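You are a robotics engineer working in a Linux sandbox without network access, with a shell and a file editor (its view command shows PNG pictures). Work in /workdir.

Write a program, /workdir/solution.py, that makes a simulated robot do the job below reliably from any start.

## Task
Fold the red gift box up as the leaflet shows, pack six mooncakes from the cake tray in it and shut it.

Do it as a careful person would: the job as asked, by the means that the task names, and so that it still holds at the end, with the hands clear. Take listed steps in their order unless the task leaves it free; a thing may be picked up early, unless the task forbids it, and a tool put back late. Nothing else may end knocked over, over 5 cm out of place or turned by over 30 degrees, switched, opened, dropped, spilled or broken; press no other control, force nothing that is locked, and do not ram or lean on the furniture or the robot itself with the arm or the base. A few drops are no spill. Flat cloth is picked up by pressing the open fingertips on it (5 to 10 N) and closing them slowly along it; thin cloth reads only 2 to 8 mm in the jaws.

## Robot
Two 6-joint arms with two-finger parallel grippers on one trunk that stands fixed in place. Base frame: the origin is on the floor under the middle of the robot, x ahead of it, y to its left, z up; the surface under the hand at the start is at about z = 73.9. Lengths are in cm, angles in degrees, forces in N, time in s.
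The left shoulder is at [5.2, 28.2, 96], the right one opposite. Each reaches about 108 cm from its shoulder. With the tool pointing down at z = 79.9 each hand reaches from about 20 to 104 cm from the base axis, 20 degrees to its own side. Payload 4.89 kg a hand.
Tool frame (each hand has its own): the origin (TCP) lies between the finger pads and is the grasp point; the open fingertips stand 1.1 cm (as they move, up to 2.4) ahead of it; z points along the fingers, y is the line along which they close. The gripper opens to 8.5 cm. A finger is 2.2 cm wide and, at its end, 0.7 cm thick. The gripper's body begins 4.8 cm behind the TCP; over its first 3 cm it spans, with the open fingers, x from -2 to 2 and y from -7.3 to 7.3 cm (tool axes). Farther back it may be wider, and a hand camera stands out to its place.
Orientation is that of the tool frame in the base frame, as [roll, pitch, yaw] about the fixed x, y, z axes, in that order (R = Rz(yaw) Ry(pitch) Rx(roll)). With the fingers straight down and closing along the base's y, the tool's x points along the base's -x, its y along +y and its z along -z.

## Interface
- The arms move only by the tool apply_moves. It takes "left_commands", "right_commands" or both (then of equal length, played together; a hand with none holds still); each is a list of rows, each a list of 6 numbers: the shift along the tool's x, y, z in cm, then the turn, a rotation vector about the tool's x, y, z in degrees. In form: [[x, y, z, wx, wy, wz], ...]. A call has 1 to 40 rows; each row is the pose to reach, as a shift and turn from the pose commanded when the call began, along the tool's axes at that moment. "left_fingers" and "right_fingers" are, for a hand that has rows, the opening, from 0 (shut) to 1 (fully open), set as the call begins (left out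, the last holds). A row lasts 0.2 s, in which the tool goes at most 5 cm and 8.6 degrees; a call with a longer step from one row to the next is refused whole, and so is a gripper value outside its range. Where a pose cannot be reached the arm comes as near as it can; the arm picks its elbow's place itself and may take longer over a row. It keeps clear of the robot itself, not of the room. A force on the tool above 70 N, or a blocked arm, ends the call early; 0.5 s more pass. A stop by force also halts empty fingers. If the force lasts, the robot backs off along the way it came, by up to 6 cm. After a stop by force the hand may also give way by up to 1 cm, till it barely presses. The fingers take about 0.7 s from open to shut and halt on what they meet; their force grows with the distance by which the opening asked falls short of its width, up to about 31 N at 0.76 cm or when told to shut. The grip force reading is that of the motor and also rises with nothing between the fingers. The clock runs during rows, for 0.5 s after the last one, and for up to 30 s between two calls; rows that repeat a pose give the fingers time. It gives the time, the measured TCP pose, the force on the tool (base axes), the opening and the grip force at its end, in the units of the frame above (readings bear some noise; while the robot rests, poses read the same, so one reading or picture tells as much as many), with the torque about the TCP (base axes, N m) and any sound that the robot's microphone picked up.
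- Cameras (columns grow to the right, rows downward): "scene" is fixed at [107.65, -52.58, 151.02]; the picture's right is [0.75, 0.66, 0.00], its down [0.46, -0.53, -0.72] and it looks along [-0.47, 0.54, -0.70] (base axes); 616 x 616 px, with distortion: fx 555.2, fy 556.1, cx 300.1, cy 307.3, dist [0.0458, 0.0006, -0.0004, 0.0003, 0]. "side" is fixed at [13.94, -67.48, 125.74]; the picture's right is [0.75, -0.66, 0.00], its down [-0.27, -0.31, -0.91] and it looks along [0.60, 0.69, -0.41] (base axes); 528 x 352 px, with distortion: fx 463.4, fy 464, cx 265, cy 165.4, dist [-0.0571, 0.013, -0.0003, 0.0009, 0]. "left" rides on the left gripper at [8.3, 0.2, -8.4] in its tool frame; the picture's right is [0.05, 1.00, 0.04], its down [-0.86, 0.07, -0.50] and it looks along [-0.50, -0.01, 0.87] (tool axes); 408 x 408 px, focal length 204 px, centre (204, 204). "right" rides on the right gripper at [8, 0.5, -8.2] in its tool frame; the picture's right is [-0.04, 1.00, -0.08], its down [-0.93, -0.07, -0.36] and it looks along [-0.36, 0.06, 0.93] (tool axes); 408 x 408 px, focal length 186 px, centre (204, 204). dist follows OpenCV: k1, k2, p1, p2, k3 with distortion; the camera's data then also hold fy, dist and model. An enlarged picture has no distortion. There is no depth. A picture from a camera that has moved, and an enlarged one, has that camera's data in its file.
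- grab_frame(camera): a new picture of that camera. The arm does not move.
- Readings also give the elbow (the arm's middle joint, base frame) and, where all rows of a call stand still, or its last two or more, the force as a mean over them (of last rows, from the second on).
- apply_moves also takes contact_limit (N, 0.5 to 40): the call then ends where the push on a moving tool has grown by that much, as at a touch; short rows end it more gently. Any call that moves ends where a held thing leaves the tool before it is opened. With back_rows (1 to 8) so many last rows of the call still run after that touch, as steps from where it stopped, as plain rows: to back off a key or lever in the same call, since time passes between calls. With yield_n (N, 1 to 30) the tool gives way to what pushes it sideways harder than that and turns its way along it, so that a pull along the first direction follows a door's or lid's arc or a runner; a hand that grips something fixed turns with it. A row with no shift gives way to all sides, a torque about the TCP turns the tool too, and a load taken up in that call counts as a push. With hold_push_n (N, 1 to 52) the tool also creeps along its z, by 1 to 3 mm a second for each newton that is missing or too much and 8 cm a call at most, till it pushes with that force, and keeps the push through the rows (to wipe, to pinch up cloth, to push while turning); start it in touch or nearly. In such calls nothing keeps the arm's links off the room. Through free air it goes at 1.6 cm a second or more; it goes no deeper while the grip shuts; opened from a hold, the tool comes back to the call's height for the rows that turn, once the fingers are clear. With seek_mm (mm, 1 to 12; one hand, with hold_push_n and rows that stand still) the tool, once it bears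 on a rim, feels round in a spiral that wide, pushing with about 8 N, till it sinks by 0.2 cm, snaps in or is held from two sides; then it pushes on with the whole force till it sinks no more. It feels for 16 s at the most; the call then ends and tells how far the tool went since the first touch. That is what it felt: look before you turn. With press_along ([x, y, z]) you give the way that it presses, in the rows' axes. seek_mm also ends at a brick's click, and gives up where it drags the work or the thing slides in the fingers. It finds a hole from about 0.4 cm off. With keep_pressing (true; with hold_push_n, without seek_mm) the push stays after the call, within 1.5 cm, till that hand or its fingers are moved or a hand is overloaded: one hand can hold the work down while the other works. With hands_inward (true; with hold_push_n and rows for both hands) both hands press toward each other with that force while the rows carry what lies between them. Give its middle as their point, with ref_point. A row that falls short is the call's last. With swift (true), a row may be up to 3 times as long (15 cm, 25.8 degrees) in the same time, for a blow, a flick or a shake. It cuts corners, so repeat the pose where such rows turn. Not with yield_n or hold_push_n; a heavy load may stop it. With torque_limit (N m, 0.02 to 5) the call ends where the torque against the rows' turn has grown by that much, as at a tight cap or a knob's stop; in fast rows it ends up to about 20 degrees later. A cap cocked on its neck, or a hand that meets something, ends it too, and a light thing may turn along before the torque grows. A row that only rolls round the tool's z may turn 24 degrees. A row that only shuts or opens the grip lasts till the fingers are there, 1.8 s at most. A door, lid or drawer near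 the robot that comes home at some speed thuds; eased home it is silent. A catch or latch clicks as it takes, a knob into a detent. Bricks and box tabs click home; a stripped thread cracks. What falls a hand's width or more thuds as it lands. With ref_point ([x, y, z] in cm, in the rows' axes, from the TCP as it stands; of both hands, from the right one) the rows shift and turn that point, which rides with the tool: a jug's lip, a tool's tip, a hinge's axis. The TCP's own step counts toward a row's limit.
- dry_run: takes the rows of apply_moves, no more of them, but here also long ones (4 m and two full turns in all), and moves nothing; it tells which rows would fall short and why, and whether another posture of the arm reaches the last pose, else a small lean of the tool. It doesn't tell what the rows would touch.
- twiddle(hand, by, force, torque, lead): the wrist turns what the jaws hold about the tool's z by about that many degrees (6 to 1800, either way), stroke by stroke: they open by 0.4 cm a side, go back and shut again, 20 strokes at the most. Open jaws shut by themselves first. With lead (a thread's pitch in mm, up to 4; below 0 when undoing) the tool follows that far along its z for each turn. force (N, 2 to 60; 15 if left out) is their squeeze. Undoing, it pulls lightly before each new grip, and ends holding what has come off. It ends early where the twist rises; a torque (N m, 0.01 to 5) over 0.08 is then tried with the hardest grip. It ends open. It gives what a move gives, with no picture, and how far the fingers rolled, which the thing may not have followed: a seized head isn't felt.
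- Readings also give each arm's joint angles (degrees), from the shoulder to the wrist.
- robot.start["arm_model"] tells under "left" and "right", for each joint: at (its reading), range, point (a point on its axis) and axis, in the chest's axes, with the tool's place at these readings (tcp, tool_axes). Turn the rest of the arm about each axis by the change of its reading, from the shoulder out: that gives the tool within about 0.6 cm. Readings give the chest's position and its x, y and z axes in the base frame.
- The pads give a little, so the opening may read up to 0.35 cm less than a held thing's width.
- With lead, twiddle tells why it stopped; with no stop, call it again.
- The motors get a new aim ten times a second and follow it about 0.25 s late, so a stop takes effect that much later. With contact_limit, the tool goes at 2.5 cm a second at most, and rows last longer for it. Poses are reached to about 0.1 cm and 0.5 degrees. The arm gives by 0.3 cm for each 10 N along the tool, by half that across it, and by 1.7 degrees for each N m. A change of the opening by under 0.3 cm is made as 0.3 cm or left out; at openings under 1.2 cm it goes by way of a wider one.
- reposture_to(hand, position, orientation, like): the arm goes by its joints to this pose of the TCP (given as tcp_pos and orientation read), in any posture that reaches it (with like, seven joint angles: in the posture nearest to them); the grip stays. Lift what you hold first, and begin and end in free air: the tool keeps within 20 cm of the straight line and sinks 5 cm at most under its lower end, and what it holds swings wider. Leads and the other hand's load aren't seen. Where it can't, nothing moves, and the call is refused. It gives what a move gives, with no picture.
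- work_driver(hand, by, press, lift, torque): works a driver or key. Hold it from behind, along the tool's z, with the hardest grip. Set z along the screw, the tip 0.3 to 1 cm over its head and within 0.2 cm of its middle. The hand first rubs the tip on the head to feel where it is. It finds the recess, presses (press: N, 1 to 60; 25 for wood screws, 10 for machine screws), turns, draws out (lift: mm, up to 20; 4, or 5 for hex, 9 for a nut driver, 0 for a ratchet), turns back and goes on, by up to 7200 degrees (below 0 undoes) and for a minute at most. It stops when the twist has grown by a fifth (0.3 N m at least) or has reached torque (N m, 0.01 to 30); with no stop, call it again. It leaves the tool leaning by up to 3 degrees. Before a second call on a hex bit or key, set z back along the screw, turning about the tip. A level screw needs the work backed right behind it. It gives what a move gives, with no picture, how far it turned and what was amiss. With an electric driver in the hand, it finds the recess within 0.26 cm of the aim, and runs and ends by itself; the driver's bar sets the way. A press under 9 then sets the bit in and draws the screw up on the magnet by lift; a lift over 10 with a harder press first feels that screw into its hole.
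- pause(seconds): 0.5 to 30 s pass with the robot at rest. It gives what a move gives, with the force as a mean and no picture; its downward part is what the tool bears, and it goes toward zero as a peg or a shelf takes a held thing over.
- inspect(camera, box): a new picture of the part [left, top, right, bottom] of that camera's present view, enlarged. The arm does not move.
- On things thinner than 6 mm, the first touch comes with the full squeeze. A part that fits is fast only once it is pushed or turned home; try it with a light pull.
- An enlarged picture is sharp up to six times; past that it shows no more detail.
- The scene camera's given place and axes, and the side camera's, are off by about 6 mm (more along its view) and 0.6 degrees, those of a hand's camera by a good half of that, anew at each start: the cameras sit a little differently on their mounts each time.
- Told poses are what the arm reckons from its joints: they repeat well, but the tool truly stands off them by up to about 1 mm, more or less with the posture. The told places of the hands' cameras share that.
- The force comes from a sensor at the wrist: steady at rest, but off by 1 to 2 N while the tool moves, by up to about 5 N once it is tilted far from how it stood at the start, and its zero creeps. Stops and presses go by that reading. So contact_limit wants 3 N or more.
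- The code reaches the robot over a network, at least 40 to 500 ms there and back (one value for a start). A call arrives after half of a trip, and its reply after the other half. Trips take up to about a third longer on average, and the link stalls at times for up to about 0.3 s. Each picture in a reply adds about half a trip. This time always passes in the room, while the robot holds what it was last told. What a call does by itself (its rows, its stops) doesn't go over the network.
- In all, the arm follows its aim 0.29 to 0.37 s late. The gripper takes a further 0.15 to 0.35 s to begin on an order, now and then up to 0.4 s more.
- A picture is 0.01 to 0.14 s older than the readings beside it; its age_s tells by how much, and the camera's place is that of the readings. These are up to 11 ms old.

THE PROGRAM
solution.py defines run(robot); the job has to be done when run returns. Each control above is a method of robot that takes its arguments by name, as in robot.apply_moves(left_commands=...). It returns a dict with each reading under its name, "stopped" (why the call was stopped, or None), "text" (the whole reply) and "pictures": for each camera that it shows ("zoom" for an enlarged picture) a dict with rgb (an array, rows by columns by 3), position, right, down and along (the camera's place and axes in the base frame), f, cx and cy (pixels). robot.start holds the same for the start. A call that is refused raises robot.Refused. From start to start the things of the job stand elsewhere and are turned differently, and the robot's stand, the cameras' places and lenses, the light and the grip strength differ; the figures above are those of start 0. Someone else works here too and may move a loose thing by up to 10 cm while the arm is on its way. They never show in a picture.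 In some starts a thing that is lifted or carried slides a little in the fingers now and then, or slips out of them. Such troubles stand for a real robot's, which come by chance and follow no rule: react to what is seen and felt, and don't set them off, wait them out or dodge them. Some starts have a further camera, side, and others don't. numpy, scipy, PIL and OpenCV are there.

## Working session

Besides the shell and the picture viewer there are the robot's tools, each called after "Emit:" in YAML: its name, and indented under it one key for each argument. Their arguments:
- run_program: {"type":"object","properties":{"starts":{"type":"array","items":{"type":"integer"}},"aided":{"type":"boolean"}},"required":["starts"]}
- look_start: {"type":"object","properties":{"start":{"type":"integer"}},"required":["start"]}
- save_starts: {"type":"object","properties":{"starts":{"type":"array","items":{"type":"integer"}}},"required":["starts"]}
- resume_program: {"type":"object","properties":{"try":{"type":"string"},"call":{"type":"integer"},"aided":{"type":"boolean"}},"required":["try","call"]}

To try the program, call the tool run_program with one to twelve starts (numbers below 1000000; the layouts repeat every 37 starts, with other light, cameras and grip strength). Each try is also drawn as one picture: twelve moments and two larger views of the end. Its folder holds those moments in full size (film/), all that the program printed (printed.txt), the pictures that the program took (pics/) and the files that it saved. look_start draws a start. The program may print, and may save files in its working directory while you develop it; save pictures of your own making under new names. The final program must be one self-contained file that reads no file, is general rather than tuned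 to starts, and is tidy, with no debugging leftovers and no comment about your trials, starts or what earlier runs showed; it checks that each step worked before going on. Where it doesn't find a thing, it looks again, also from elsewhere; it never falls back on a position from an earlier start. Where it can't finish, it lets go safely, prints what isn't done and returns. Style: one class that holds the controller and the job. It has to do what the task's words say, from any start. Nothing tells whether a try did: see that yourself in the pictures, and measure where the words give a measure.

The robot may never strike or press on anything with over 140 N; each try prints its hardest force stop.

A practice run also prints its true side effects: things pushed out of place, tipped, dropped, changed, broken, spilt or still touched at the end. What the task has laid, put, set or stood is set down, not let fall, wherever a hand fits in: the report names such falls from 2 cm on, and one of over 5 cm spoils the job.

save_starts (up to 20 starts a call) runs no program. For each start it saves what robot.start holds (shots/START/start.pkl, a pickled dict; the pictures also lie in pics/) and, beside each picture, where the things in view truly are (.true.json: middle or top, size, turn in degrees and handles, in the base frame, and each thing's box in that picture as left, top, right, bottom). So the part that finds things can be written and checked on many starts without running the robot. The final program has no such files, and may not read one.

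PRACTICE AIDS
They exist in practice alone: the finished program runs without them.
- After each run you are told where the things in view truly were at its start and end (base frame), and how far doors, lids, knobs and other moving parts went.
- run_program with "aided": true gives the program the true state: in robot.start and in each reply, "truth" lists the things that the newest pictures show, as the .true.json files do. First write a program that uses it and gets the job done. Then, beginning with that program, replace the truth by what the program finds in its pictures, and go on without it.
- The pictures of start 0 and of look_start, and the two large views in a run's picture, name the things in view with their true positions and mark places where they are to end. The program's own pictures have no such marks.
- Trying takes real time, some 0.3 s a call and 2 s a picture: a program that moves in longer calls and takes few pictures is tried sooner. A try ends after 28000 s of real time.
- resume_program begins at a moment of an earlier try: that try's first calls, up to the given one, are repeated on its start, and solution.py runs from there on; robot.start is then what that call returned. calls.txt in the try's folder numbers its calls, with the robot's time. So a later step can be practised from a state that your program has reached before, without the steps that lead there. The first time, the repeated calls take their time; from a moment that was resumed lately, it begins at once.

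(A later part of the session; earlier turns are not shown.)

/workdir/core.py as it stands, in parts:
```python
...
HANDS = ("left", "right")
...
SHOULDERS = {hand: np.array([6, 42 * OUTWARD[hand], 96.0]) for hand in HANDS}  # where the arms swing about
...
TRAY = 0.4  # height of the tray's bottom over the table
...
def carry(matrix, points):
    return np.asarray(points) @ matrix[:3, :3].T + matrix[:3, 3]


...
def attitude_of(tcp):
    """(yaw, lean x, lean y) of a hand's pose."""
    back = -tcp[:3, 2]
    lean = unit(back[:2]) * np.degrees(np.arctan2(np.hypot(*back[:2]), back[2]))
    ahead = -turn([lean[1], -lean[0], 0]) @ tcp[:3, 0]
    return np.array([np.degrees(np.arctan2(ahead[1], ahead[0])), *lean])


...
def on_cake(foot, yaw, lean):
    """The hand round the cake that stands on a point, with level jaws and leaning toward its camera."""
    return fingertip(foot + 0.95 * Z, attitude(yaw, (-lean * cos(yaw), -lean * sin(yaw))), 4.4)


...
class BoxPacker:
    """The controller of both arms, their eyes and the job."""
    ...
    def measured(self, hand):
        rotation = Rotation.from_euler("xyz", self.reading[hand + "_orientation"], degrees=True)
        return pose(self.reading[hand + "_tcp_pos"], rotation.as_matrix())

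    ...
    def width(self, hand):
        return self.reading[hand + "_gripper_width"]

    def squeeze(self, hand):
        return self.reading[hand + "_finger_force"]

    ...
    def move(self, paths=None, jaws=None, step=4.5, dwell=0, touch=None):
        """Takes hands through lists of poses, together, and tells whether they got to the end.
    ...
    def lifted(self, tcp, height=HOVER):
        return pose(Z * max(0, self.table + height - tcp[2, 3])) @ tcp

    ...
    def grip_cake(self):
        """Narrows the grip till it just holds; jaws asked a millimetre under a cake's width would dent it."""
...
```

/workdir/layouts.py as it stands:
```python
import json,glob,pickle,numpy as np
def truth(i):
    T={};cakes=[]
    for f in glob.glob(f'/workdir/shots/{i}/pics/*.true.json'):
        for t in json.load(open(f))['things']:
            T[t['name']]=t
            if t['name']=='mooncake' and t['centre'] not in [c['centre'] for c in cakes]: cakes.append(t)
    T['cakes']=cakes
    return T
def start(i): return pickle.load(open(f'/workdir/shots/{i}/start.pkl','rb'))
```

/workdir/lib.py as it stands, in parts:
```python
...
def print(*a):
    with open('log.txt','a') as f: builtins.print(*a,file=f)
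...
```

View /workdir/v/m.png

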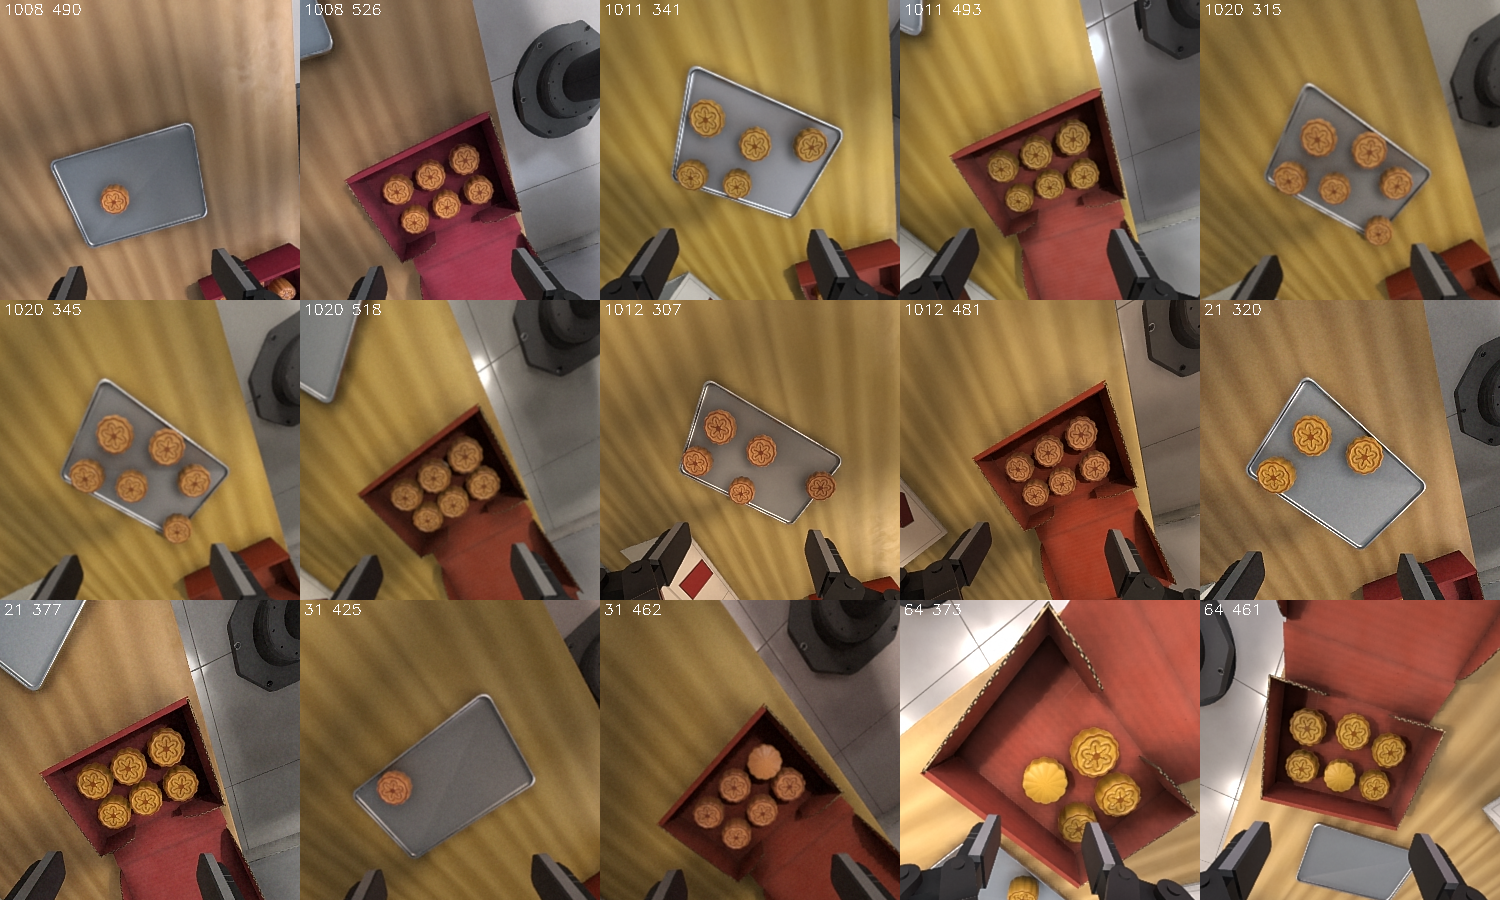

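```bash
cd /workdir && python - <<'E'
import layouts
for i in range(0,20,3): print(i,[c['size'] for c in layouts.truth(i)['cakes']])
print(layouts.truth(0)['cakes'][0]); print([layouts.truth(i).get('cake tray',{}).get('size') for i in range(20)])
E
grep -h "   grip " runs/051_start{39,45,58,64}/log.txt | awk '{printf "%s/%s ",$3,$4} NR%6==0{print ""}'; echo; grep -B1 "held thing" runs/03[78]*/log.txt | grep "grip" | head; for r in 039 040 041 042 043 044 045 046 047 048 049; do echo "== $r"; cat runs/${r}_start17/log.txt 2>/dev/null | grep -v "look\|==" | head -8 | cut -c1-170; done
```

```text
0 [[4.9, 4.9, 2.7], [4.9, 4.9, 2.7], [4.9, 4.9, 2.7], [4.9, 4.9, 2.7], [4.9, 4.9, 2.7], [4.9, 4.9, 2.7]]
3 [[4.5, 4.5, 2.5], [4.5, 4.5, 2.5], [4.5, 4.5, 2.5], [4.5, 4.5, 2.5], [4.5, 4.5, 2.5], [4.5, 4.5, 2.5]]
6 [[4.5, 4.5, 2.5], [4.5, 4.5, 2.5], [4.5, 4.5, 2.5], [4.5, 4.5, 2.5], [4.5, 4.5, 2.5], [4.5, 4.5, 2.5]]
9 [[4.2, 4.2, 2.7], [4.2, 4.2, 2.7], [4.2, 4.2, 2.7], [4.2, 4.2, 2.7], [4.2, 4.2, 2.7], [4.2, 4.2, 2.7]]
12 [[4.5, 4.5, 2.5], [4.5, 4.5, 2.5], [4.5, 4.5, 2.5], [4.5, 4.5, 2.5], [4.5, 4.5, 2.5], [4.5, 4.5, 2.5]]
15 [[4.3, 4.3, 2.7], [4.3, 4.3, 2.7], [4.3, 4.3, 2.7], [4.3, 4.3, 2.7], [4.3, 4.3, 2.7], [4.3, 4.3, 2.7]]
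18 [[4.7, 4.7, 2.7], [4.7, 4.7, 2.7], [4.7, 4.7, 2.7], [4.7, 4.7, 2.7], [4.7, 4.7, 2.7], [4.7, 4.7, 2.7]]
{'name': 'mooncake', 'centre': [66.9, -23.0, 75.7], 'size': [4.9, 4.9, 2.7], 'yaw': -58.0, 'tilt': 0, 'foot_top_z': [74.4, 77.1], 'box': [312, 253, 341, 281]}
[None, None, [14.0, 21.0, 1.0], None, None, [15.3, 20.8, 1.0], None, None, [15.6, 22.6, 1.0], None, None, None, [16.1, 22.0, 1.0], None, [15.4, 24.0, 1.0], [14.1, 21.3, 1.0], [16.0, 24.0, 1.0], [15.3, 22.0, 1.0], None, None]
4.36/2.0 4.4/2.0 4.4/2.1 4.36/1.5 4.4/1.9 4.28/1.7 
4.64/1.8 4.72/1.7 4.68/1.7 4.84/1.8 4.72/1.5 4.76/1.7 
4.84/1.6 4.65/2.0 4.77/1.9 4.65/1.8 4.8/1.5 4.8/1.8 
4.16/1.6 4.28/2.0 4.25/1.5 4.28/1.6 4.25/1.7 4.25/1.5 
4.19/1.7 
== 039
== 040
== 041
== 042
== 043
== 044
== 045
== 046
== 047
== 048
== 049
```

```bash
cd /workdir && cat > x3.py <<'E'


def run(robot):
    s = BoxPacker.__new__(BoxPacker); s.robot = robot; s.reading = robot.start; s.clicks = 0
    s.aim = {h: s.measured(h) for h in HANDS}; s.jaws = {}; s.table = 74.49; s.packer = 'right'; s.cake_size = np.array([4.45, 2.5])
    def cake():
        tr = robot.grab_frame(camera='right')['truth']; tr = tr['things'] if isinstance(tr, dict) else tr
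        I = np.linalg.inv(s.measured('right'))
        return min((t for t in tr if t['name'] == 'mooncake'), key=lambda t: np.linalg.norm(carry(I, t['centre'])))
    for yaw in range(25, 66, 3):
        s.move(jaws={'right': 5.6}, dwell=2); c = cake()
        s.move({'right': [on_cake(np.array([*c['centre'][:2], s.table + TRAY]), yaw, 0)]}, dwell=2)
        s.grip_cake(); w, f = s.width('right'), np.mean([robot.pause(seconds=0.5)['right_finger_force'] for _ in range(4)]); d = cake()
        print(yaw, round(d['yaw'] - attitude_of(s.measured('right'))[0], 1), d['yaw'] - c['yaw'], round(s.jaws['right'], 2), w, round(f, 1), round(s.jaws['right'] + f / 41, 3))
E
cat core.py x3.py > solution.py
```

```text
(no output)
```

Emit:
resume_program:
  try: "060_start1068"
  call: 373
  aided: true

```text
start 1068: the program ran to its end; ended at 1123 s after 343 calls; force stops 0; side effects: mc cake is still touched; picture: runs/063_start1068/film.png
truly, at the start (base frame, cm): red gift box middle [84.7, 20.2, 74.5], turned 35.0 degrees; mooncake middle [87.9, -17.0, 76.1], turned -22.0 degrees; red gift box inside top [84.6, 20.3, 74.6], turned 35.0 degrees; mooncake middle [84.6, -31.5, 76.1], turned -179.0 degrees; mooncake middle [92.3, -21.7, 76.1], turned 20.0 degrees; mooncake middle [79.0, -27.5, 76.1], turned 8.0 degrees; mooncake middle [88.4, -26.8, 76.1], turned -15.0 degrees; mooncake middle [82.8, -23.1, 76.1], turned 78.0 degrees; red gift box left back ear middle [69.1, 21.1, 74.5], turned to 0.0 degrees (shut 90.0, open 0.0); red gift box left side middle [74.7, 13.2, 74.5], turned to -0.0 degrees (shut 90.0, open 0.0); red gift box left lid wing middle [64.2, 29.7, 74.5], turned to 0.0 degrees (shut 90.0, open 0.0); red gift box left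 front ear middle [80.4, 5.1, 74.5], turned to -0.0 degrees (shut 90.0, open 0.0); red gift box back wall middle [79.0, 28.2, 74.5], turned to -0.0 degrees (shut 90.0, open 0.0); red gift box lid middle [73.6, 35.9, 74.5], turned to -0.0 degrees (shut 90.0, open 0.0); cake tray middle [85.3, -24.0, 75.0], turned 138.0 degrees; red gift box front wall middle [90.3, 12.1, 74.5], turned to -0.0 degrees (shut 90.0, open 0.0)
truly, at the end (base frame, cm): red gift box middle [75.3, 8.1, 74.5], turned 5.0 degrees; mooncake middle [80.7, 11.3, 75.9], turned -17.0 degrees; red gift box inside top [75.3, 8.2, 74.6], turned 5.0 degrees; mooncake middle [81.1, 5.9, 75.9], turned 38.0 degrees; mooncake middle [93.0, -22.3, 76.1], turned 21.0 degrees; mooncake middle [79.1, -27.6, 76.1], turned 8.0 degrees; mooncake middle [88.5, -26.8, 76.1], turned -15.0 degrees; mooncake middle [84.7, -31.5, 76.1], turned -179.0 degrees; cake tray middle [85.4, -24.0, 75.0], turned 137.0 degrees; red gift box left lid wing middle [64.5, 24.3, 82.2], turned to 90.5 degrees (shut 90.0, open 0.0); red gift box lid flap middle [73.0, 32.3, 85.6], turned to 49.0 degrees (shut 90.0, open 0.0); red gift box lid middle [73.6, 25.8, 80.3], turned to -0.5 degrees (shut 90.0, open 0.0); red gift box front wall middle [76.0, 0.9, 77.1], turned to 89.5 degrees (shut 90.0, open 0.0); red gift box wall top middle [75.9, 1.1, 79.7], turned to 90.5 degrees (shut 90.0, open 0.0); red gift box inner wall middle [75.9, 1.4, 77.2], turned to 88.7 degrees (shut 90.0, open 0.0); red gift box left back ear middle [67.8, 14.3, 77.1], turned to 92.5 degrees (shut 90.0, open 0.0)
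truly, parts that move: red gift box left back ear turns from 90 (shut) to 0 (open) degrees: 0 at the start, 0 to 92.5 on the way, 92.5 at the end; red gift box left side turns from 90 (shut) to 0 (open) degrees: -0 at the start, -0 to -0 on the way, -0 at the end; red gift box left lid wing turns from 90 (shut) to 0 (open) degrees: 0 at the start, 0 to 90.5 on the way, 90.5 at the end; red gift box left front ear turns from 90 (shut) to 0 (open) degrees: -0 at the start, -0 to -0 on the way, -0 at the end; red gift box back wall turns from 90 (shut) to 0 (open) degrees: -0 at the start, -0 to -0 on the way, -0 at the end; red gift box lid turns from 90 (shut) to 0 (open) degrees: -0 at the start, -0.5 to -0 on the way, -0.5 at the end; red gift box front wall turns from 90 (shut) to 0 (open) degrees: -0 at the start, -0 to 89.5 on the way, 89.5 at the end; red gift box lid flap turns from 90 (shut) to 0 (open) degrees: 49 at the start, 49 to 49 on the way, 49 at the end
25 -5.0 0.0 4.51 4.59 1.6 4.548
28 -8.1 0.0 4.48 4.59 1.7 4.522
31 -10.8 0.0 4.48 4.56 1.7 4.522
34 -13.9 0.0 4.42 4.52 1.2 4.449
37 -16.0 1.0 4.39 4.49 1.6 4.43
40 -19.2 0.0 4.45 4.52 1.5 4.487
43 -21.1 1.0 4.48 4.56 1.6 4.52
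46 -24.1 0.0 4.48 4.59 2.2 4.533
49 -26.9 0.0 4.54 4.59 2.7 4.606
52 -30.0 0.0 4.57 4.62 1.7 4.611
55 -32.9 0.0 4.6 4.62 0.6 4.615
58 -35.9 0.0 4.54 4.59 1.4 4.575
61 -39.9 -1.0 4.48 4.56 1.8 4.523
64 -43.0 0.0 4.45 4.52 1.5 4.487
```

```bash
cd /workdir && cat > x4.py <<'E'


def log(*a):
    with open('log.txt', 'a') as f: print(*a, file=f)
def run(robot):
    s = BoxPacker(robot); H = 'right'
    def things(r):
        tr = r['truth']; tr = tr['things'] if isinstance(tr, dict) else tr
        return [t for t in tr if t['name'] == 'mooncake']
    cakes = things(robot.start); D = cakes[0]['size'][0]; s.table = cakes[0]['foot_top_z'][0] - TRAY
    s.move({H: [s.lifted(s.aim[H], 25)]})
    for n in range(10):
        good = [c for c in cakes if c['tilt'] < 3 and abs(c['foot_top_z'][0] - s.table - TRAY) < 0.2]
        c = min(good, key=lambda c: np.linalg.norm(c['centre'][:2] - SHOULDERS[H][:2]))
        foot = np.array([*c['centre'][:2], s.table + TRAY]); flat = (n + int(abs(s.lens[H][0, 3]) * 100)) % 2 == 0
        others = np.array([o['centre'] for o in cakes if o is not c])
        yaws = (c['yaw'] + (15 if flat else 25)) % 30 + np.arange(-60, 91, 30)
        yaw = max(yaws, key=lambda y: min(3.6, cdist(carry(on_cake(foot, y, 0), [[0, 3.2, 2], [0, -3.2, 2]]), others).min()) - abs(y - 30) / 999)
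        s.move({H: [on_cake(foot + 7 * Z, yaw, 0), on_cake(foot, yaw, 0)]}, {H: D + 1}, step=3, dwell=2)
        s.cake_size = np.array([D - 0.27 - (0.13 if flat else 0.0), 2.5]); s.grip_cake(); g = s.width(H), s.squeeze(H)
        up = [on_cake(foot + [dx, 0, z], yaw + dy, 0) for dx, z, dy in ((0, 3.5, 0), (0, 3.5, 0), (-8, 3.5, -60), (-8, 3.5, -60), (0, 3.5, 0), (0, 3.5, 0))]
        s.move({H: up}, step=2.5); f = s.squeeze(H)
        cakes = things(robot.grab_frame(camera=H)); I = np.linalg.inv(s.measured(H))
        d = min(cakes, key=lambda t: np.linalg.norm(carry(I, t['centre']) - 2 * Z)); at = carry(I, d['centre'])
        held = np.linalg.norm(at - 2 * Z) < 2.3
        log('flat' if flat else 'tip', round(g[0] - D, 2), g[1], f, 'held' if held else 'LOST', at.round(1), round((d['yaw'] - c['yaw'] + 180) % 360 - 180), d['tilt'], [t['tilt'] for t in cakes if t['tilt'] > 3])
        if held:
            s.move({H: [on_cake(foot, yaw, 0)]}, step=0.3, touch=3); d['centre'] = [*d['centre'][:2], c['centre'][2]]; d['foot_top_z'] = c['foot_top_z']; d['tilt'] = 0
        s.move(jaws={H: D + 1}, dwell=2); s.move({H: [s.lifted(s.aim[H], 12)]})
        if not held: cakes = things(robot.grab_frame(camera=H))
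E
cat core.py x4.py > solution.py
```

```text
(no output)
```

Emit:
run_program:
  starts: [1068,1020,64,1008,31,1064]
  aided: true

```text
start 1068: the program ran to its end; ended at 351 s after 191 calls; force stops 0; side effects: none; picture: runs/064_start1068/film.png
truly, at the start (base frame, cm): red gift box middle [84.7, 20.2, 74.5], turned 35.0 degrees; mooncake middle [87.9, -17.0, 76.1], turned -22.0 degrees; red gift box inside top [84.6, 20.3, 74.6], turned 35.0 degrees; mooncake middle [84.6, -31.5, 76.1], turned -179.0 degrees; mooncake middle [92.3, -21.7, 76.1], turned 20.0 degrees; mooncake middle [79.0, -27.5, 76.1], turned 8.0 degrees; mooncake middle [88.4, -26.8, 76.1], turned -15.0 degrees; mooncake middle [82.8, -23.1, 76.1], turned 78.0 degrees; red gift box left back ear middle [69.1, 21.1, 74.5], turned to 0.0 degrees (shut 90.0, open 0.0); red gift box left side middle [74.7, 13.2, 74.5], turned to -0.0 degrees (shut 90.0, open 0.0); red gift box left lid wing middle [64.2, 29.7, 74.5], turned to 0.0 degrees (shut 90.0, open 0.0); red gift box left front ear middle [80.4, 5.1, 74.5], turned to -0.0 degrees (shut 90.0, open 0.0); red gift box back wall middle [79.0, 28.2, 74.5], turned to -0.0 degrees (shut 90.0, open 0.0); red gift box lid middle [73.6, 35.9, 74.5], turned to -0.0 degrees (shut 90.0, open 0.0); cake tray middle [85.3, -24.0, 75.0], turned 138.0 degrees; red gift box front wall middle [90.3, 12.1, 74.5], turned to -0.0 degrees (shut 90.0, open 0.0)
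truly, at the end (base frame, cm): red gift box middle [84.7, 20.2, 74.5], turned 35.0 degrees; mooncake middle [79.4, -27.7, 76.1], turned 8.0 degrees; red gift box inside top [84.6, 20.3, 74.6], turned 35.0 degrees; mooncake middle [84.6, -31.5, 76.1], turned -179.0 degrees; mooncake middle [92.3, -21.7, 76.1], turned 20.0 degrees; mooncake middle [88.4, -26.8, 76.1], turned -15.0 degrees; mooncake middle [82.8, -23.1, 76.1], turned 78.0 degrees; mooncake middle [87.9, -17.0, 76.1], turned -22.0 degrees; cake tray middle [85.3, -24.0, 75.0], turned 138.0 degrees; red gift box left back ear middle [69.1, 21.1, 74.5], turned to 0.0 degrees (shut 90.0, open 0.0); red gift box left side middle [74.7, 13.2, 74.5], turned to -0.0 degrees (shut 90.0, open 0.0); red gift box left front ear middle [80.4, 5.1, 74.5], turned to -0.0 degrees (shut 90.0, open 0.0); red gift box left lid wing middle [64.2, 29.7, 74.5], turned to 0.0 degrees (shut 90.0, open 0.0); red gift box back wall middle [79.0, 28.2, 74.5], turned to -0.0 degrees (shut 90.0, open 0.0); red gift box inner wall middle [93.6, 7.5, 74.5], turned to 0.0 degrees (shut 90.0, open 0.0); red gift box lid middle [73.6, 35.9, 74.5], turned to -0.0 degrees (shut 90.0, open 0.0)
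truly, parts that move: red gift box left back ear turns from 90 (shut) to 0 (open) degrees: 0 at the start, 0 to 0 on the way, 0 at the end; red gift box left side turns from 90 (shut) to 0 (open) degrees: -0 at the start, -0 to -0 on the way, -0 at the end; red gift box left lid wing turns from 90 (shut) to 0 (open) degrees: 0 at the start, 0 to 0 on the way, 0 at the end; red gift box left front ear turns from 90 (shut) to 0 (open) degrees: -0 at the start, -0 to -0 on the way, -0 at the end; red gift box back wall turns from 90 (shut) to 0 (open) degrees: -0 at the start, -0 to -0 on the way, -0 at the end; red gift box lid turns from 90 (shut) to 0 (open) degrees: -0 at the start, -0 to -0 on the way, -0 at the end; red gift box front wall turns from 90 (shut) to 0 (open) degrees: -0 at the start, -0 to -0 on the way, -0 at the end; red gift box inner wall turns from 90 (shut) to 0 (open) degrees: 0 at the start, 0 to 0 on the way, 0 at the end

start 1020: the program ran to its end; ended at 405 s after 193 calls; force stops 0; side effects: mooncake was let fall 4 cm into its place; picture: runs/064_start1020/film.png
truly, at the start (base frame, cm): red gift box middle [77.7, 7.0, 74.9], turned -12.0 degrees; mooncake middle [76.0, -26.0, 76.7], turned -86.0 degrees; red gift box inside top [77.7, 7.1, 75.0], turned -12.0 degrees; mooncake middle [76.8, -10.2, 76.8], turned -152.0 degrees; mooncake middle [83.2, -24.0, 76.7], turned 30.0 degrees; mooncake middle [70.5, -14.0, 76.8], turned 17.0 degrees; mooncake middle [78.8, -18.8, 76.8], turned -83.0 degrees; mooncake middle [71.2, -20.6, 76.7], turned 16.0 degrees; red gift box left back ear middle [67.7, 19.0, 74.9], turned to 0.0 degrees (shut 90.0, open 0.0); red gift box left side middle [65.7, 9.5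, 74.9], turned to -0.0 degrees (shut 90.0, open 0.0); red gift box left lid wing middle [70.6, 28.5, 74.9], turned to 0.0 degrees (shut 90.0, open 0.0); red gift box left front ear middle [63.8, -0.2, 74.9], turned to -0.0 degrees (shut 90.0, open 0.0); red gift box back wall middle [79.7, 16.6, 74.9], turned to -0.0 degrees (shut 90.0, open 0.0); red gift box lid middle [81.6, 25.9, 74.9], turned to 0.0 degrees (shut 90.0, open 0.0); cake tray middle [76.1, -19.0, 75.5], turned -158.0 degrees; red gift box front wall middle [75.7, -2.6, 74.9], turned to -0.0 degrees (shut 90.0, open 0.0)
truly, at the end (base frame, cm): red gift box middle [77.7, 7.0, 74.9], turned -12.0 degrees; mooncake middle [63.2, -20.3, 76.2], turned -49.0 degrees; red gift box inside top [77.7, 7.1, 75.0], turned -12.0 degrees; mooncake middle [70.3, -13.8, 76.8], turned 20.0 degrees; mooncake middle [83.2, -24.0, 76.7], turned 30.0 degrees; mooncake middle [76.8, -10.2, 76.8], turned -152.0 degrees; mooncake middle [78.8, -18.8, 76.8], turned -83.0 degrees; mooncake middle [76.0, -26.0, 76.7], turned -86.0 degrees; red gift box inner wall middle [74.6, -8.1, 74.9], turned to -0.0 degrees (shut 90.0, open 0.0); cake tray middle [76.1, -19.0, 75.5], turned -158.0 degrees; red gift box wall top middle [75.1, -5.4, 74.9], turned to -0.0 degrees (shut 90.0, open 0.0); red gift box front wall middle [75.7, -2.6, 74.9], turned to 0.0 degrees (shut 90.0, open 0.0); red gift box left front ear middle [63.8, -0.2, 74.9], turned to -0.0 degrees (shut 90.0, open 0.0); red gift box right front ear middle [87.6, -5.1, 74.9], turned to 0.0 degrees (shut 90.0, open 0.0); red gift box left side middle [65.7, 9.5, 74.9], turned to -0.0 degrees (shut 90.0, open 0.0); red gift box left back ear middle [67.7, 19.0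, 74.9], turned to -0.0 degrees (shut 90.0, open 0.0)
truly, parts that move: red gift box left back ear turns from 90 (shut) to 0 (open) degrees: 0 at the start, 0 to 0 on the way, -0 at the end; red gift box left side turns from 90 (shut) to 0 (open) degrees: -0 at the start, -0 to -0 on the way, -0 at the end; red gift box left lid wing turns from 90 (shut) to 0 (open) degrees: 0 at the start, 0 to 0 on the way, 0 at the end; red gift box left front ear turns from 90 (shut) to 0 (open) degrees: -0 at the start, -0 to -0 on the way, -0 at the end; red gift box back wall turns from 90 (shut) to 0 (open) degrees: -0 at the start, -0 to -0 on the way, -0 at the end; red gift box lid turns from 90 (shut) to 0 (open) degrees: 0 at the start, 0 to 0 on the way, 0 at the end; red gift box front wall turns from 90 (shut) to 0 (open) degrees: -0 at the start, -0 to -0 on the way, 0 at the end; red gift box inner wall turns from 90 (shut) to 0 (open) degrees: -0 at the start, -0 to -0 on the way, -0 at the end

start 64: the program ran to its end; ended at 385 s after 215 calls; force stops 0; side effects: none; picture: runs/064_start64/film.png
truly, at the start (base frame, cm): red gift box middle [78.5, 28.4, 74.0], turned -10.0 degrees; mooncake middle [87.3, 6.6, 75.6], turned 112.0 degrees; red gift box inside top [78.5, 28.5, 74.1], turned -10.0 degrees; mooncake middle [93.2, 6.8, 75.6], turned 86.0 degrees; mooncake middle [88.1, -2.6, 75.6], turned -84.0 degrees; mooncake middle [96.4, 2.0, 75.6], turned -61.0 degrees; mooncake middle [82.3, -1.9, 75.6], turned 69.0 degrees; mooncake middle [81.1, 4.3, 75.6], turned 61.0 degrees; red gift box left back ear middle [68.3, 40.2, 74.0], turned to 0.0 degrees (shut 90.0, open 0.0); red gift box left side middle [66.5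, 30.6, 74.0], turned to 0.0 degrees (shut 90.0, open 0.0); red gift box back wall middle [80.2, 38.1, 74.0], turned to -0.0 degrees (shut 90.0, open 0.0); red gift box left lid wing middle [70.9, 49.7, 74.0], turned to 0.0 degrees (shut 90.0, open 0.0); red gift box lid middle [82.0, 47.3, 74.0], turned to 0.0 degrees (shut 90.0, open 0.0); red gift box left front ear middle [64.7, 20.9, 74.0], turned to -0.0 degrees (shut 90.0, open 0.0); red gift box front wall middle [76.7, 18.7, 74.0], turned to -0.0 degrees (shut 90.0, open 0.0); red gift box wall top middle [76.2, 15.9, 74.0], turned to -0.0 degrees (shut 90.0, open 0.0)
truly, at the end (base frame, cm): red gift box middle [78.5, 28.4, 74.0], turned -10.0 degrees; mooncake middle [82.5, -1.5, 75.6], turned 69.0 degrees; red gift box inside top [78.5, 28.5, 74.1], turned -10.0 degrees; mooncake middle [93.2, 6.8, 75.6], turned 86.0 degrees; mooncake middle [88.1, -2.6, 75.6], turned -84.0 degrees; mooncake middle [96.4, 2.0, 75.6], turned -61.0 degrees; mooncake middle [81.1, 4.3, 75.6], turned 61.0 degrees; mooncake middle [87.4, 6.6, 75.6], turned 112.0 degrees; cake tray middle [88.1, 2.0, 74.4], turned -75.0 degrees; red gift box inner wall middle [75.7, 13.2, 74.0], turned to -0.0 degrees (shut 90.0, open 0.0); red gift box wall top middle [76.2, 15.9, 74.0], turned to -0.0 degrees (shut 90.0, open 0.0); red gift box right front ear middle [88.6, 16.5, 74.0], turned to -0.0 degrees (shut 90.0, open 0.0); red gift box front wall middle [76.7, 18.7, 74.0], turned to -0.0 degrees (shut 90.0, open 0.0); red gift box left back ear middle [68.3, 40.2, 74.0], turned to 0.0 degrees (shut 90.0, open 0.0); red gift box left side middle [66.5, 30.6, 74.0], turned to 0.0 degrees (shut 90.0, open 0.0); red gift box back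 wall middle [80.2, 38.1, 74.0], turned to -0.0 degrees (shut 90.0, open 0.0)
truly, parts that move: red gift box left back ear turns from 90 (shut) to 0 (open) degrees: 0 at the start, 0 to 0 on the way, 0 at the end; red gift box left side turns from 90 (shut) to 0 (open) degrees: 0 at the start, 0 to 0 on the way, 0 at the end; red gift box back wall turns from 90 (shut) to 0 (open) degrees: -0 at the start, -0 to -0 on the way, -0 at the end; red gift box left lid wing turns from 90 (shut) to 0 (open) degrees: 0 at the start, 0 to 0 on the way, 0 at the end; red gift box lid turns from 90 (shut) to 0 (open) degrees: 0 at the start, 0 to 0 on the way, 0 at the end; red gift box left front ear turns from 90 (shut) to 0 (open) degrees: -0 at the start, -0 to -0 on the way, -0 at the end; red gift box front wall turns from 90 (shut) to 0 (open) degrees: -0 at the start, -0 to -0 on the way, -0 at the end; red gift box wall top turns from 90 (shut) to 0 (open) degrees: -0 at the start, -0 to -0 on the way, -0 at the end

start 1008: the program ran to its end; ended at 316 s after 159 calls; force stops 0; side effects: none; picture: runs/064_start1008/film.png
truly, at the start (base frame, cm): red gift box middle [71.4, -17.3, 74.0], turned -10.0 degrees; mooncake middle [69.2, -39.9, 75.7], turned -98.0 degrees; red gift box inside top [71.5, -17.2, 74.1], turned -10.0 degrees; mooncake middle [69.1, -46.7, 75.6], turned 73.0 degrees; mooncake middle [82.8, -43.9, 75.7], turned 155.0 degrees; mooncake middle [80.8, -51.4, 75.6], turned 60.0 degrees; mooncake middle [74.7, -47.0, 75.6], turned 39.0 degrees; mooncake middle [76.0, -41.1, 75.7], turned -155.0 degrees; red gift box left back ear middle [61.1, -5.6, 74.0], turned to 0.0 degrees (shut 90.0, open 0.0); red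 gift box left side middle [59.4, -15.2, 74.0], turned to -0.0 degrees (shut 90.0, open 0.0); red gift box left lid wing middle [63.6, 3.9, 74.0], turned to 0.0 degrees (shut 90.0, open 0.0); red gift box left front ear middle [57.8, -25.0, 74.0], turned to -0.0 degrees (shut 90.0, open 0.0); cake tray middle [76.1, -44.9, 74.4], turned 70.0 degrees; red gift box inner wall middle [68.9, -32.5, 74.0], turned to -0.0 degrees (shut 90.0, open 0.0); red gift box back wall middle [73.1, -7.6, 74.0], turned to 0.0 degrees (shut 90.0, open 0.0); red gift box lid middle [74.7, 1.7, 74.0], turned to 0.0 degrees (shut 90.0, open 0.0)
truly, at the end (base frame, cm): red gift box middle [71.4, -17.3, 74.0], turned -10.0 degrees; mooncake middle [69.2, -40.0, 75.7], turned -98.0 degrees; red gift box inside top [71.5, -17.2, 74.1], turned -10.0 degrees; mooncake middle [69.1, -46.7, 75.6], turned 73.0 degrees; mooncake middle [82.7, -43.9, 75.7], turned 155.0 degrees; mooncake middle [80.8, -51.5, 75.6], turned 60.0 degrees; mooncake middle [74.7, -47.0, 75.6], turned 39.0 degrees; mooncake middle [76.0, -41.2, 75.7], turned -155.0 degrees; red gift box inner wall middle [68.9, -32.5, 74.0], turned to 0.0 degrees (shut 90.0, open 0.0); cake tray middle [76.1, -45.0, 74.4], turned 70.0 degrees; red gift box wall top middle [69.3, -29.8, 74.0], turned to -0.0 degrees (shut 90.0, open 0.0); red gift box front wall middle [69.8, -27.0, 74.0], turned to 0.0 degrees (shut 90.0, open 0.0); red gift box right front ear middle [81.8, -29.1, 74.0], turned to -0.0 degrees (shut 90.0, open 0.0); red gift box left front ear middle [57.8, -25.0, 74.0], turned to -0.0 degrees (shut 90.0, open 0.0); red gift box right side middle [83.5, -19.3, 74.0], turned to -0.0 degrees (shut 90.0, open 0.0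); red gift box left side middle [59.4, -15.2, 74.0], turned to 0.0 degrees (shut 90.0, open 0.0)
truly, parts that move: red gift box left back ear turns from 90 (shut) to 0 (open) degrees: 0 at the start, 0 to 0 on the way, 0 at the end; red gift box left side turns from 90 (shut) to 0 (open) degrees: -0 at the start, -0 to -0 on the way, 0 at the end; red gift box left lid wing turns from 90 (shut) to 0 (open) degrees: 0 at the start, 0 to 0 on the way, 0 at the end; red gift box left front ear turns from 90 (shut) to 0 (open) degrees: -0 at the start, -0 to -0 on the way, -0 at the end; red gift box inner wall turns from 90 (shut) to 0 (open) degrees: -0 at the start, -0 to -0 on the way, 0 at the end; red gift box back wall turns from 90 (shut) to 0 (open) degrees: 0 at the start, 0 to 0 on the way, 0 at the end; red gift box lid turns from 90 (shut) to 0 (open) degrees: 0 at the start, 0 to 0 on the way, 0 at the end; red gift box wall top turns from 90 (shut) to 0 (open) degrees: -0 at the start, -0 to -0 on the way, -0 at the end

start 31: the program ran to its end; ended at 315 s after 173 calls; force stops 0; side effects: none; picture: runs/064_start31/film.png
truly, at the start (base frame, cm): red gift box middle [78.4, 27.0, 74.5], turned 30.0 degrees; mooncake middle [77.7, -18.8, 76.1], turned -163.0 degrees; red gift box inside top [78.3, 27.1, 74.6], turned 30.0 degrees; mooncake middle [70.7, -18.5, 76.1], turned 157.0 degrees; mooncake middle [80.0, -11.8, 76.1], turned -94.0 degrees; mooncake middle [84.7, -20.4, 76.1], turned 130.0 degrees; mooncake middle [86.5, -13.5, 76.1], turned -42.0 degrees; mooncake middle [72.6, -13.2, 76.1], turned -63.0 degrees; red gift box left side middle [67.8, 20.9, 74.5], turned to 0.0 degrees (shut 90.0, open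 0.0); red gift box left front ear middle [72.8, 12.3, 74.5], turned to -0.0 degrees (shut 90.0, open 0.0); red gift box left back ear middle [63.0, 29.4, 74.5], turned to 0.0 degrees (shut 90.0, open 0.0); cake tray middle [79.3, -16.2, 74.9], turned 90.0 degrees; red gift box front wall middle [83.3, 18.5, 74.5], turned to -0.0 degrees (shut 90.0, open 0.0); red gift box wall top middle [84.7, 16.0, 74.5], turned to -0.0 degrees (shut 90.0, open 0.0); red gift box back wall middle [73.5, 35.5, 74.5], turned to -0.0 degrees (shut 90.0, open 0.0); red gift box left lid wing middle [58.9, 38.4, 74.5], turned to 0.0 degrees (shut 90.0, open 0.0)
truly, at the end (base frame, cm): red gift box middle [78.4, 27.0, 74.5], turned 30.0 degrees; mooncake middle [70.6, -18.2, 76.1], turned 158.0 degrees; red gift box inside top [78.3, 27.1, 74.6], turned 30.0 degrees; mooncake middle [84.7, -20.4, 76.1], turned 130.0 degrees; mooncake middle [80.0, -11.8, 76.1], turned -94.0 degrees; mooncake middle [86.5, -13.5, 76.1], turned -42.0 degrees; mooncake middle [72.6, -13.2, 76.1], turned -63.0 degrees; mooncake middle [77.7, -18.8, 76.1], turned -163.0 degrees; cake tray middle [79.3, -16.2, 74.9], turned 90.0 degrees; red gift box left side middle [67.8, 20.9, 74.5], turned to 0.0 degrees (shut 90.0, open 0.0); red gift box left front ear middle [72.8, 12.3, 74.5], turned to -0.0 degrees (shut 90.0, open 0.0); red gift box left back ear middle [63.0, 29.4, 74.5], turned to 0.0 degrees (shut 90.0, open 0.0); red gift box front wall middle [83.3, 18.5, 74.5], turned to -0.0 degrees (shut 90.0, open 0.0); red gift box wall top middle [84.7, 16.0, 74.5], turned to -0.0 degrees (shut 90.0, open 0.0); red gift box back wall middle [73.5, 35.5, 74.5], turned to -0.0 degrees (shut 90.0, open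 0.0); red gift box left lid wing middle [58.9, 38.4, 74.5], turned to 0.0 degrees (shut 90.0, open 0.0)
truly, parts that move: red gift box left side turns from 90 (shut) to 0 (open) degrees: 0 at the start, 0 to 0 on the way, 0 at the end; red gift box left front ear turns from 90 (shut) to 0 (open) degrees: -0 at the start, -0 to -0 on the way, -0 at the end; red gift box left back ear turns from 90 (shut) to 0 (open) degrees: 0 at the start, 0 to 0 on the way, 0 at the end; red gift box front wall turns from 90 (shut) to 0 (open) degrees: -0 at the start, -0 to -0 on the way, -0 at the end; red gift box wall top turns from 90 (shut) to 0 (open) degrees: -0 at the start, -0 to -0 on the way, -0 at the end; red gift box back wall turns from 90 (shut) to 0 (open) degrees: -0 at the start, -0 to -0 on the way, -0 at the end; red gift box left lid wing turns from 90 (shut) to 0 (open) degrees: 0 at the start, 0 to 0 on the way, 0 at the end; red gift box inner wall turns from 90 (shut) to 0 (open) degrees: -0 at the start, -0 to -0 on the way, -0 at the end

start 1064: the program ran to its end; ended at 316 s after 153 calls; force stops 0; side effects: none; picture: runs/064_start1064/film.png
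truly, at the start (base frame, cm): red gift box middle [82.4, -2.0, 74.1], turned -11.0 degrees; mooncake middle [82.2, -35.2, 75.7], turned 57.0 degrees; red gift box inside top [82.4, -1.8, 74.2], turned -11.0 degrees; mooncake middle [82.6, -26.8, 75.7], turned -120.0 degrees; mooncake middle [90.1, -29.2, 75.7], turned 1.0 degrees; mooncake middle [81.5, -43.3, 75.7], turned 83.0 degrees; mooncake middle [90.0, -43.3, 75.7], turned 171.0 degrees; mooncake middle [88.7, -36.8, 75.7], turned -140.0 degrees; red gift box left back ear middle [72.4, 10.0, 74.1], turned to 0.0 degrees (shut 90.0, open 0.0); red gift box left side middle [70.4, 0.5, 74.1], turned to 0.0 degrees (shut 90.0, open 0.0); red gift box left lid wing middle [75.3, 19.5, 74.1], turned to 0.0 degrees (shut 90.0, open 0.0); red gift box left front ear middle [68.5, -9.2, 74.1], turned to -0.0 degrees (shut 90.0, open 0.0); red gift box back wall middle [84.4, 7.7, 74.1], turned to -0.0 degrees (shut 90.0, open 0.0); red gift box lid middle [86.2, 16.9, 74.1], turned to 0.0 degrees (shut 90.0, open 0.0); red gift box front wall middle [80.4, -11.6, 74.1], turned to -0.0 degrees (shut 90.0, open 0.0); red gift box wall top middle [79.9, -14.4, 74.1], turned to -0.0 degrees (shut 90.0, open 0.0)
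truly, at the end (base frame, cm): red gift box middle [82.4, -2.0, 74.1], turned -11.0 degrees; mooncake middle [81.6, -43.0, 75.7], turned 83.0 degrees; red gift box inside top [82.4, -1.8, 74.2], turned -11.0 degrees; mooncake middle [82.6, -26.8, 75.7], turned -120.0 degrees; mooncake middle [90.1, -29.2, 75.7], turned 1.0 degrees; mooncake middle [90.0, -43.3, 75.7], turned 171.0 degrees; mooncake middle [88.7, -36.8, 75.7], turned -140.0 degrees; mooncake middle [82.2, -35.2, 75.7], turned 57.0 degrees; cake tray middle [86.4, -34.7, 74.5], turned -7.0 degrees; red gift box inner wall middle [79.3, -17.1, 74.1], turned to -0.0 degrees (shut 90.0, open 0.0); red gift box left back ear middle [72.4, 10.0, 74.1], turned to 0.0 degrees (shut 90.0, open 0.0); red gift box wall top middle [79.9, -14.4, 74.1], turned to -0.0 degrees (shut 90.0, open 0.0); red gift box left side middle [70.4, 0.5, 74.1], turned to 0.0 degrees (shut 90.0, open 0.0); red gift box left lid wing middle [75.3, 19.5, 74.1], turned to 0.0 degrees (shut 90.0, open 0.0); red gift box right front ear middle [92.4, -14.1, 74.1], turned to -0.0 degrees (shut 90.0, open 0.0); red gift box front wall middle [80.4, -11.6, 74.1], turned to -0.0 degrees (shut 90.0, open 0.0)
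truly, parts that move: red gift box left back ear turns from 90 (shut) to 0 (open) degrees: 0 at the start, 0 to 0 on the way, 0 at the end; red gift box left side turns from 90 (shut) to 0 (open) degrees: 0 at the start, 0 to 0 on the way, 0 at the end; red gift box left lid wing turns from 90 (shut) to 0 (open) degrees: 0 at the start, 0 to 0 on the way, 0 at the end; red gift box left front ear turns from 90 (shut) to 0 (open) degrees: -0 at the start, -0 to -0 on the way, -0 at the end; red gift box back wall turns from 90 (shut) to 0 (open) degrees: -0 at the start, -0 to -0 on the way, -0 at the end; red gift box lid turns from 90 (shut) to 0 (open) degrees: 0 at the start, 0 to 0 on the way, 0 at the end; red gift box front wall turns from 90 (shut) to 0 (open) degrees: -0 at the start, -0 to -0 on the way, -0 at the end; red gift box wall top turns from 90 (shut) to 0 (open) degrees: -0 at the start, -0 to -0 on the way, -0 at the end
```

```bash
cd /workdir && cp final_v4.py solution.py; for d in runs/064_*; do echo $d; cat $d/log.txt | tr -s ' '; done
```

```text
runs/064_start1008
tip -0.07 1.5 1.8 held [ 0. -0.1 1.7] 0 1 []
flat -0.19 1.9 1.6 held [0. 0. 1.8] 0 1 []
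tip -0.07 1.7 2.0 held [0. 0. 1.8] 0 1 []
flat -0.19 1.9 1.0 held [ 0.1 -0.1 1.7] 1 1 []
tip -0.07 2.1 1.7 held [ 0. -0. 1.8] -1 1 []
flat -0.24 2.0 2.3 held [ 0.1 -0. 1.8] 0 1 []
tip -0.07 1.9 2.2 held [ 0.1 -0. 1.7] 0 1 []
flat -0.19 2.6 1.7 held [-0. -0. 2.3] 0 2 []
tip -0.05 1.5 0.9 held [-0. -0.1 1.7] 0 1 []
flat -0.19 1.5 1.2 held [-0.1 -0.1 1.7] 0 1 []
runs/064_start1020
tip -0.07 1.7 1.7 held [ 0. -0. 1.7] 0 1 []
flat -0.21 1.9 1.2 held [-0.1 0.1 1.6] 0 0 []
tip -0.11 2.1 1.5 held [ 0. -0. 1.7] 0 1 []
flat -0.21 1.5 0.0 LOST [-2.8 5.9 5.1] 1 1 []
tip -0.11 2.2 1.9 held [0.1 0. 1.6] 0 1 []
flat -0.21 2.0 1.2 held [-0.1 -0. 1.5] 0 1 []
tip -0.11 2.1 1.8 held [ 0.1 -0. 1.7] 0 0 []
flat -0.21 1.7 1.8 held [-0. 0. 1.7] 0 0 []
tip -0.11 2.0 1.4 held [0.1 0. 1.9] 3 1 []
flat -0.21 1.6 2.2 held [-0. -0. 1.6] 0 1 []
runs/064_start1064
flat -0.17 1.6 0.7 held [-0.1 0.1 1.8] 0 0 []
tip -0.04 1.5 1.3 held [-0. 0.1 1.9] 0 0 []
flat -0.2 1.8 1.7 held [-0. -0. 1.9] 0 0 []
tip -0.04 1.5 0.7 held [0. 0. 1.8] 0 0 []
flat -0.17 1.7 1.5 held [-0.1 0.1 1.8] 0 0 []
tip -0.04 2.0 1.5 held [-0. 0. 1.8] 0 0 []
flat -0.17 1.8 2.0 held [-0. 0. 1.9] 0 0 []
tip -0.04 2.0 1.8 held [-0.1 -0. 1.9] 0 0 []
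flat -0.17 1.8 2.2 held [-0.1 0. 1.9] 0 0 []
tip -0.04 1.5 1.3 held [0.1 0. 1.8] 0 0 []
runs/064_start1068
flat -0.21 1.7 1.5 held [-0.1 -0.1 1.9] 0 0 []
tip -0.08 1.8 0.9 held [ 0. -0. 1.8] 0 0 []
flat -0.25 2.6 1.7 held [ 0. -0.1 1.8] 0 0 []
tip -0.11 2.1 2.2 held [-0.1 -0. 1.9] 0 0 []
flat -0.21 1.6 0.8 held [ 0. -0.1 1.8] 0 0 []
tip -0.11 2.2 1.9 held [-0.1 -0.1 1.8] 0 0 []
flat -0.21 1.5 1.7 held [ 0. -0.1 1.8] 0 0 []
tip -0.11 2.3 2.2 held [-0.1 -0. 1.8] 0 0 []
flat -0.21 1.8 1.9 held [ 0. -0. 1.8] 0 0 []
tip -0.11 1.6 1.6 held [-0. -0. 1.8] 0 0 []
runs/064_start31
tip -0.08 1.6 1.6 held [-0. 0.1 1.9] 1 0 []
flat -0.25 1.6 1.6 held [-0.1 -0. 1.8] 0 0 []
tip -0.12 2.1 2.1 held [0. 0. 1.8] 0 0 []
flat -0.25 2.2 1.5 held [-0. 0.1 1.9] 0 0 []
tip -0.12 2.4 1.9 held [-0.1 0. 1.8] 0 0 []
flat -0.15 1.6 0.8 held [-0.1 0.1 1.8] 0 0 []
tip -0.08 1.7 1.4 held [-0. 0. 1.8] 0 0 []
flat -0.25 2.3 2.0 held [-0. 0. 1.9] 0 0 []
tip -0.12 2.6 2.8 held [-0. 0. 1.8] 0 0 []
flat -0.25 2.3 1.0 held [-0.1 0.1 1.8] 0 0 []
runs/064_start64
tip -0.12 1.5 1.4 held [0.1 0. 1.9] 0 0 []
flat -0.28 2.3 1.5 held [-0. -0. 1.9] 0 0 []
tip -0.12 1.8 2.1 held [-0.1 0. 1.9] 0 0 []
flat -0.28 1.5 1.7 held [0. 0. 1.9] 0 0 []
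tip -0.12 1.5 1.1 held [-0.1 0.1 1.9] 0 0 []
flat -0.28 2.4 2.2 held [-0.1 0.1 1.8] 0 0 []
tip -0.12 1.9 1.2 held [-0.1 0.1 1.8] 0 0 []
flat -0.28 1.5 1.9 held [0.1 0.1 1.8] 0 0 []
tip -0.15 2.2 2.2 held [-0. 0.1 1.9] 0 0 []
flat -0.24 1.5 0.9 held [0. 0.1 1.9] 0 0 []
```

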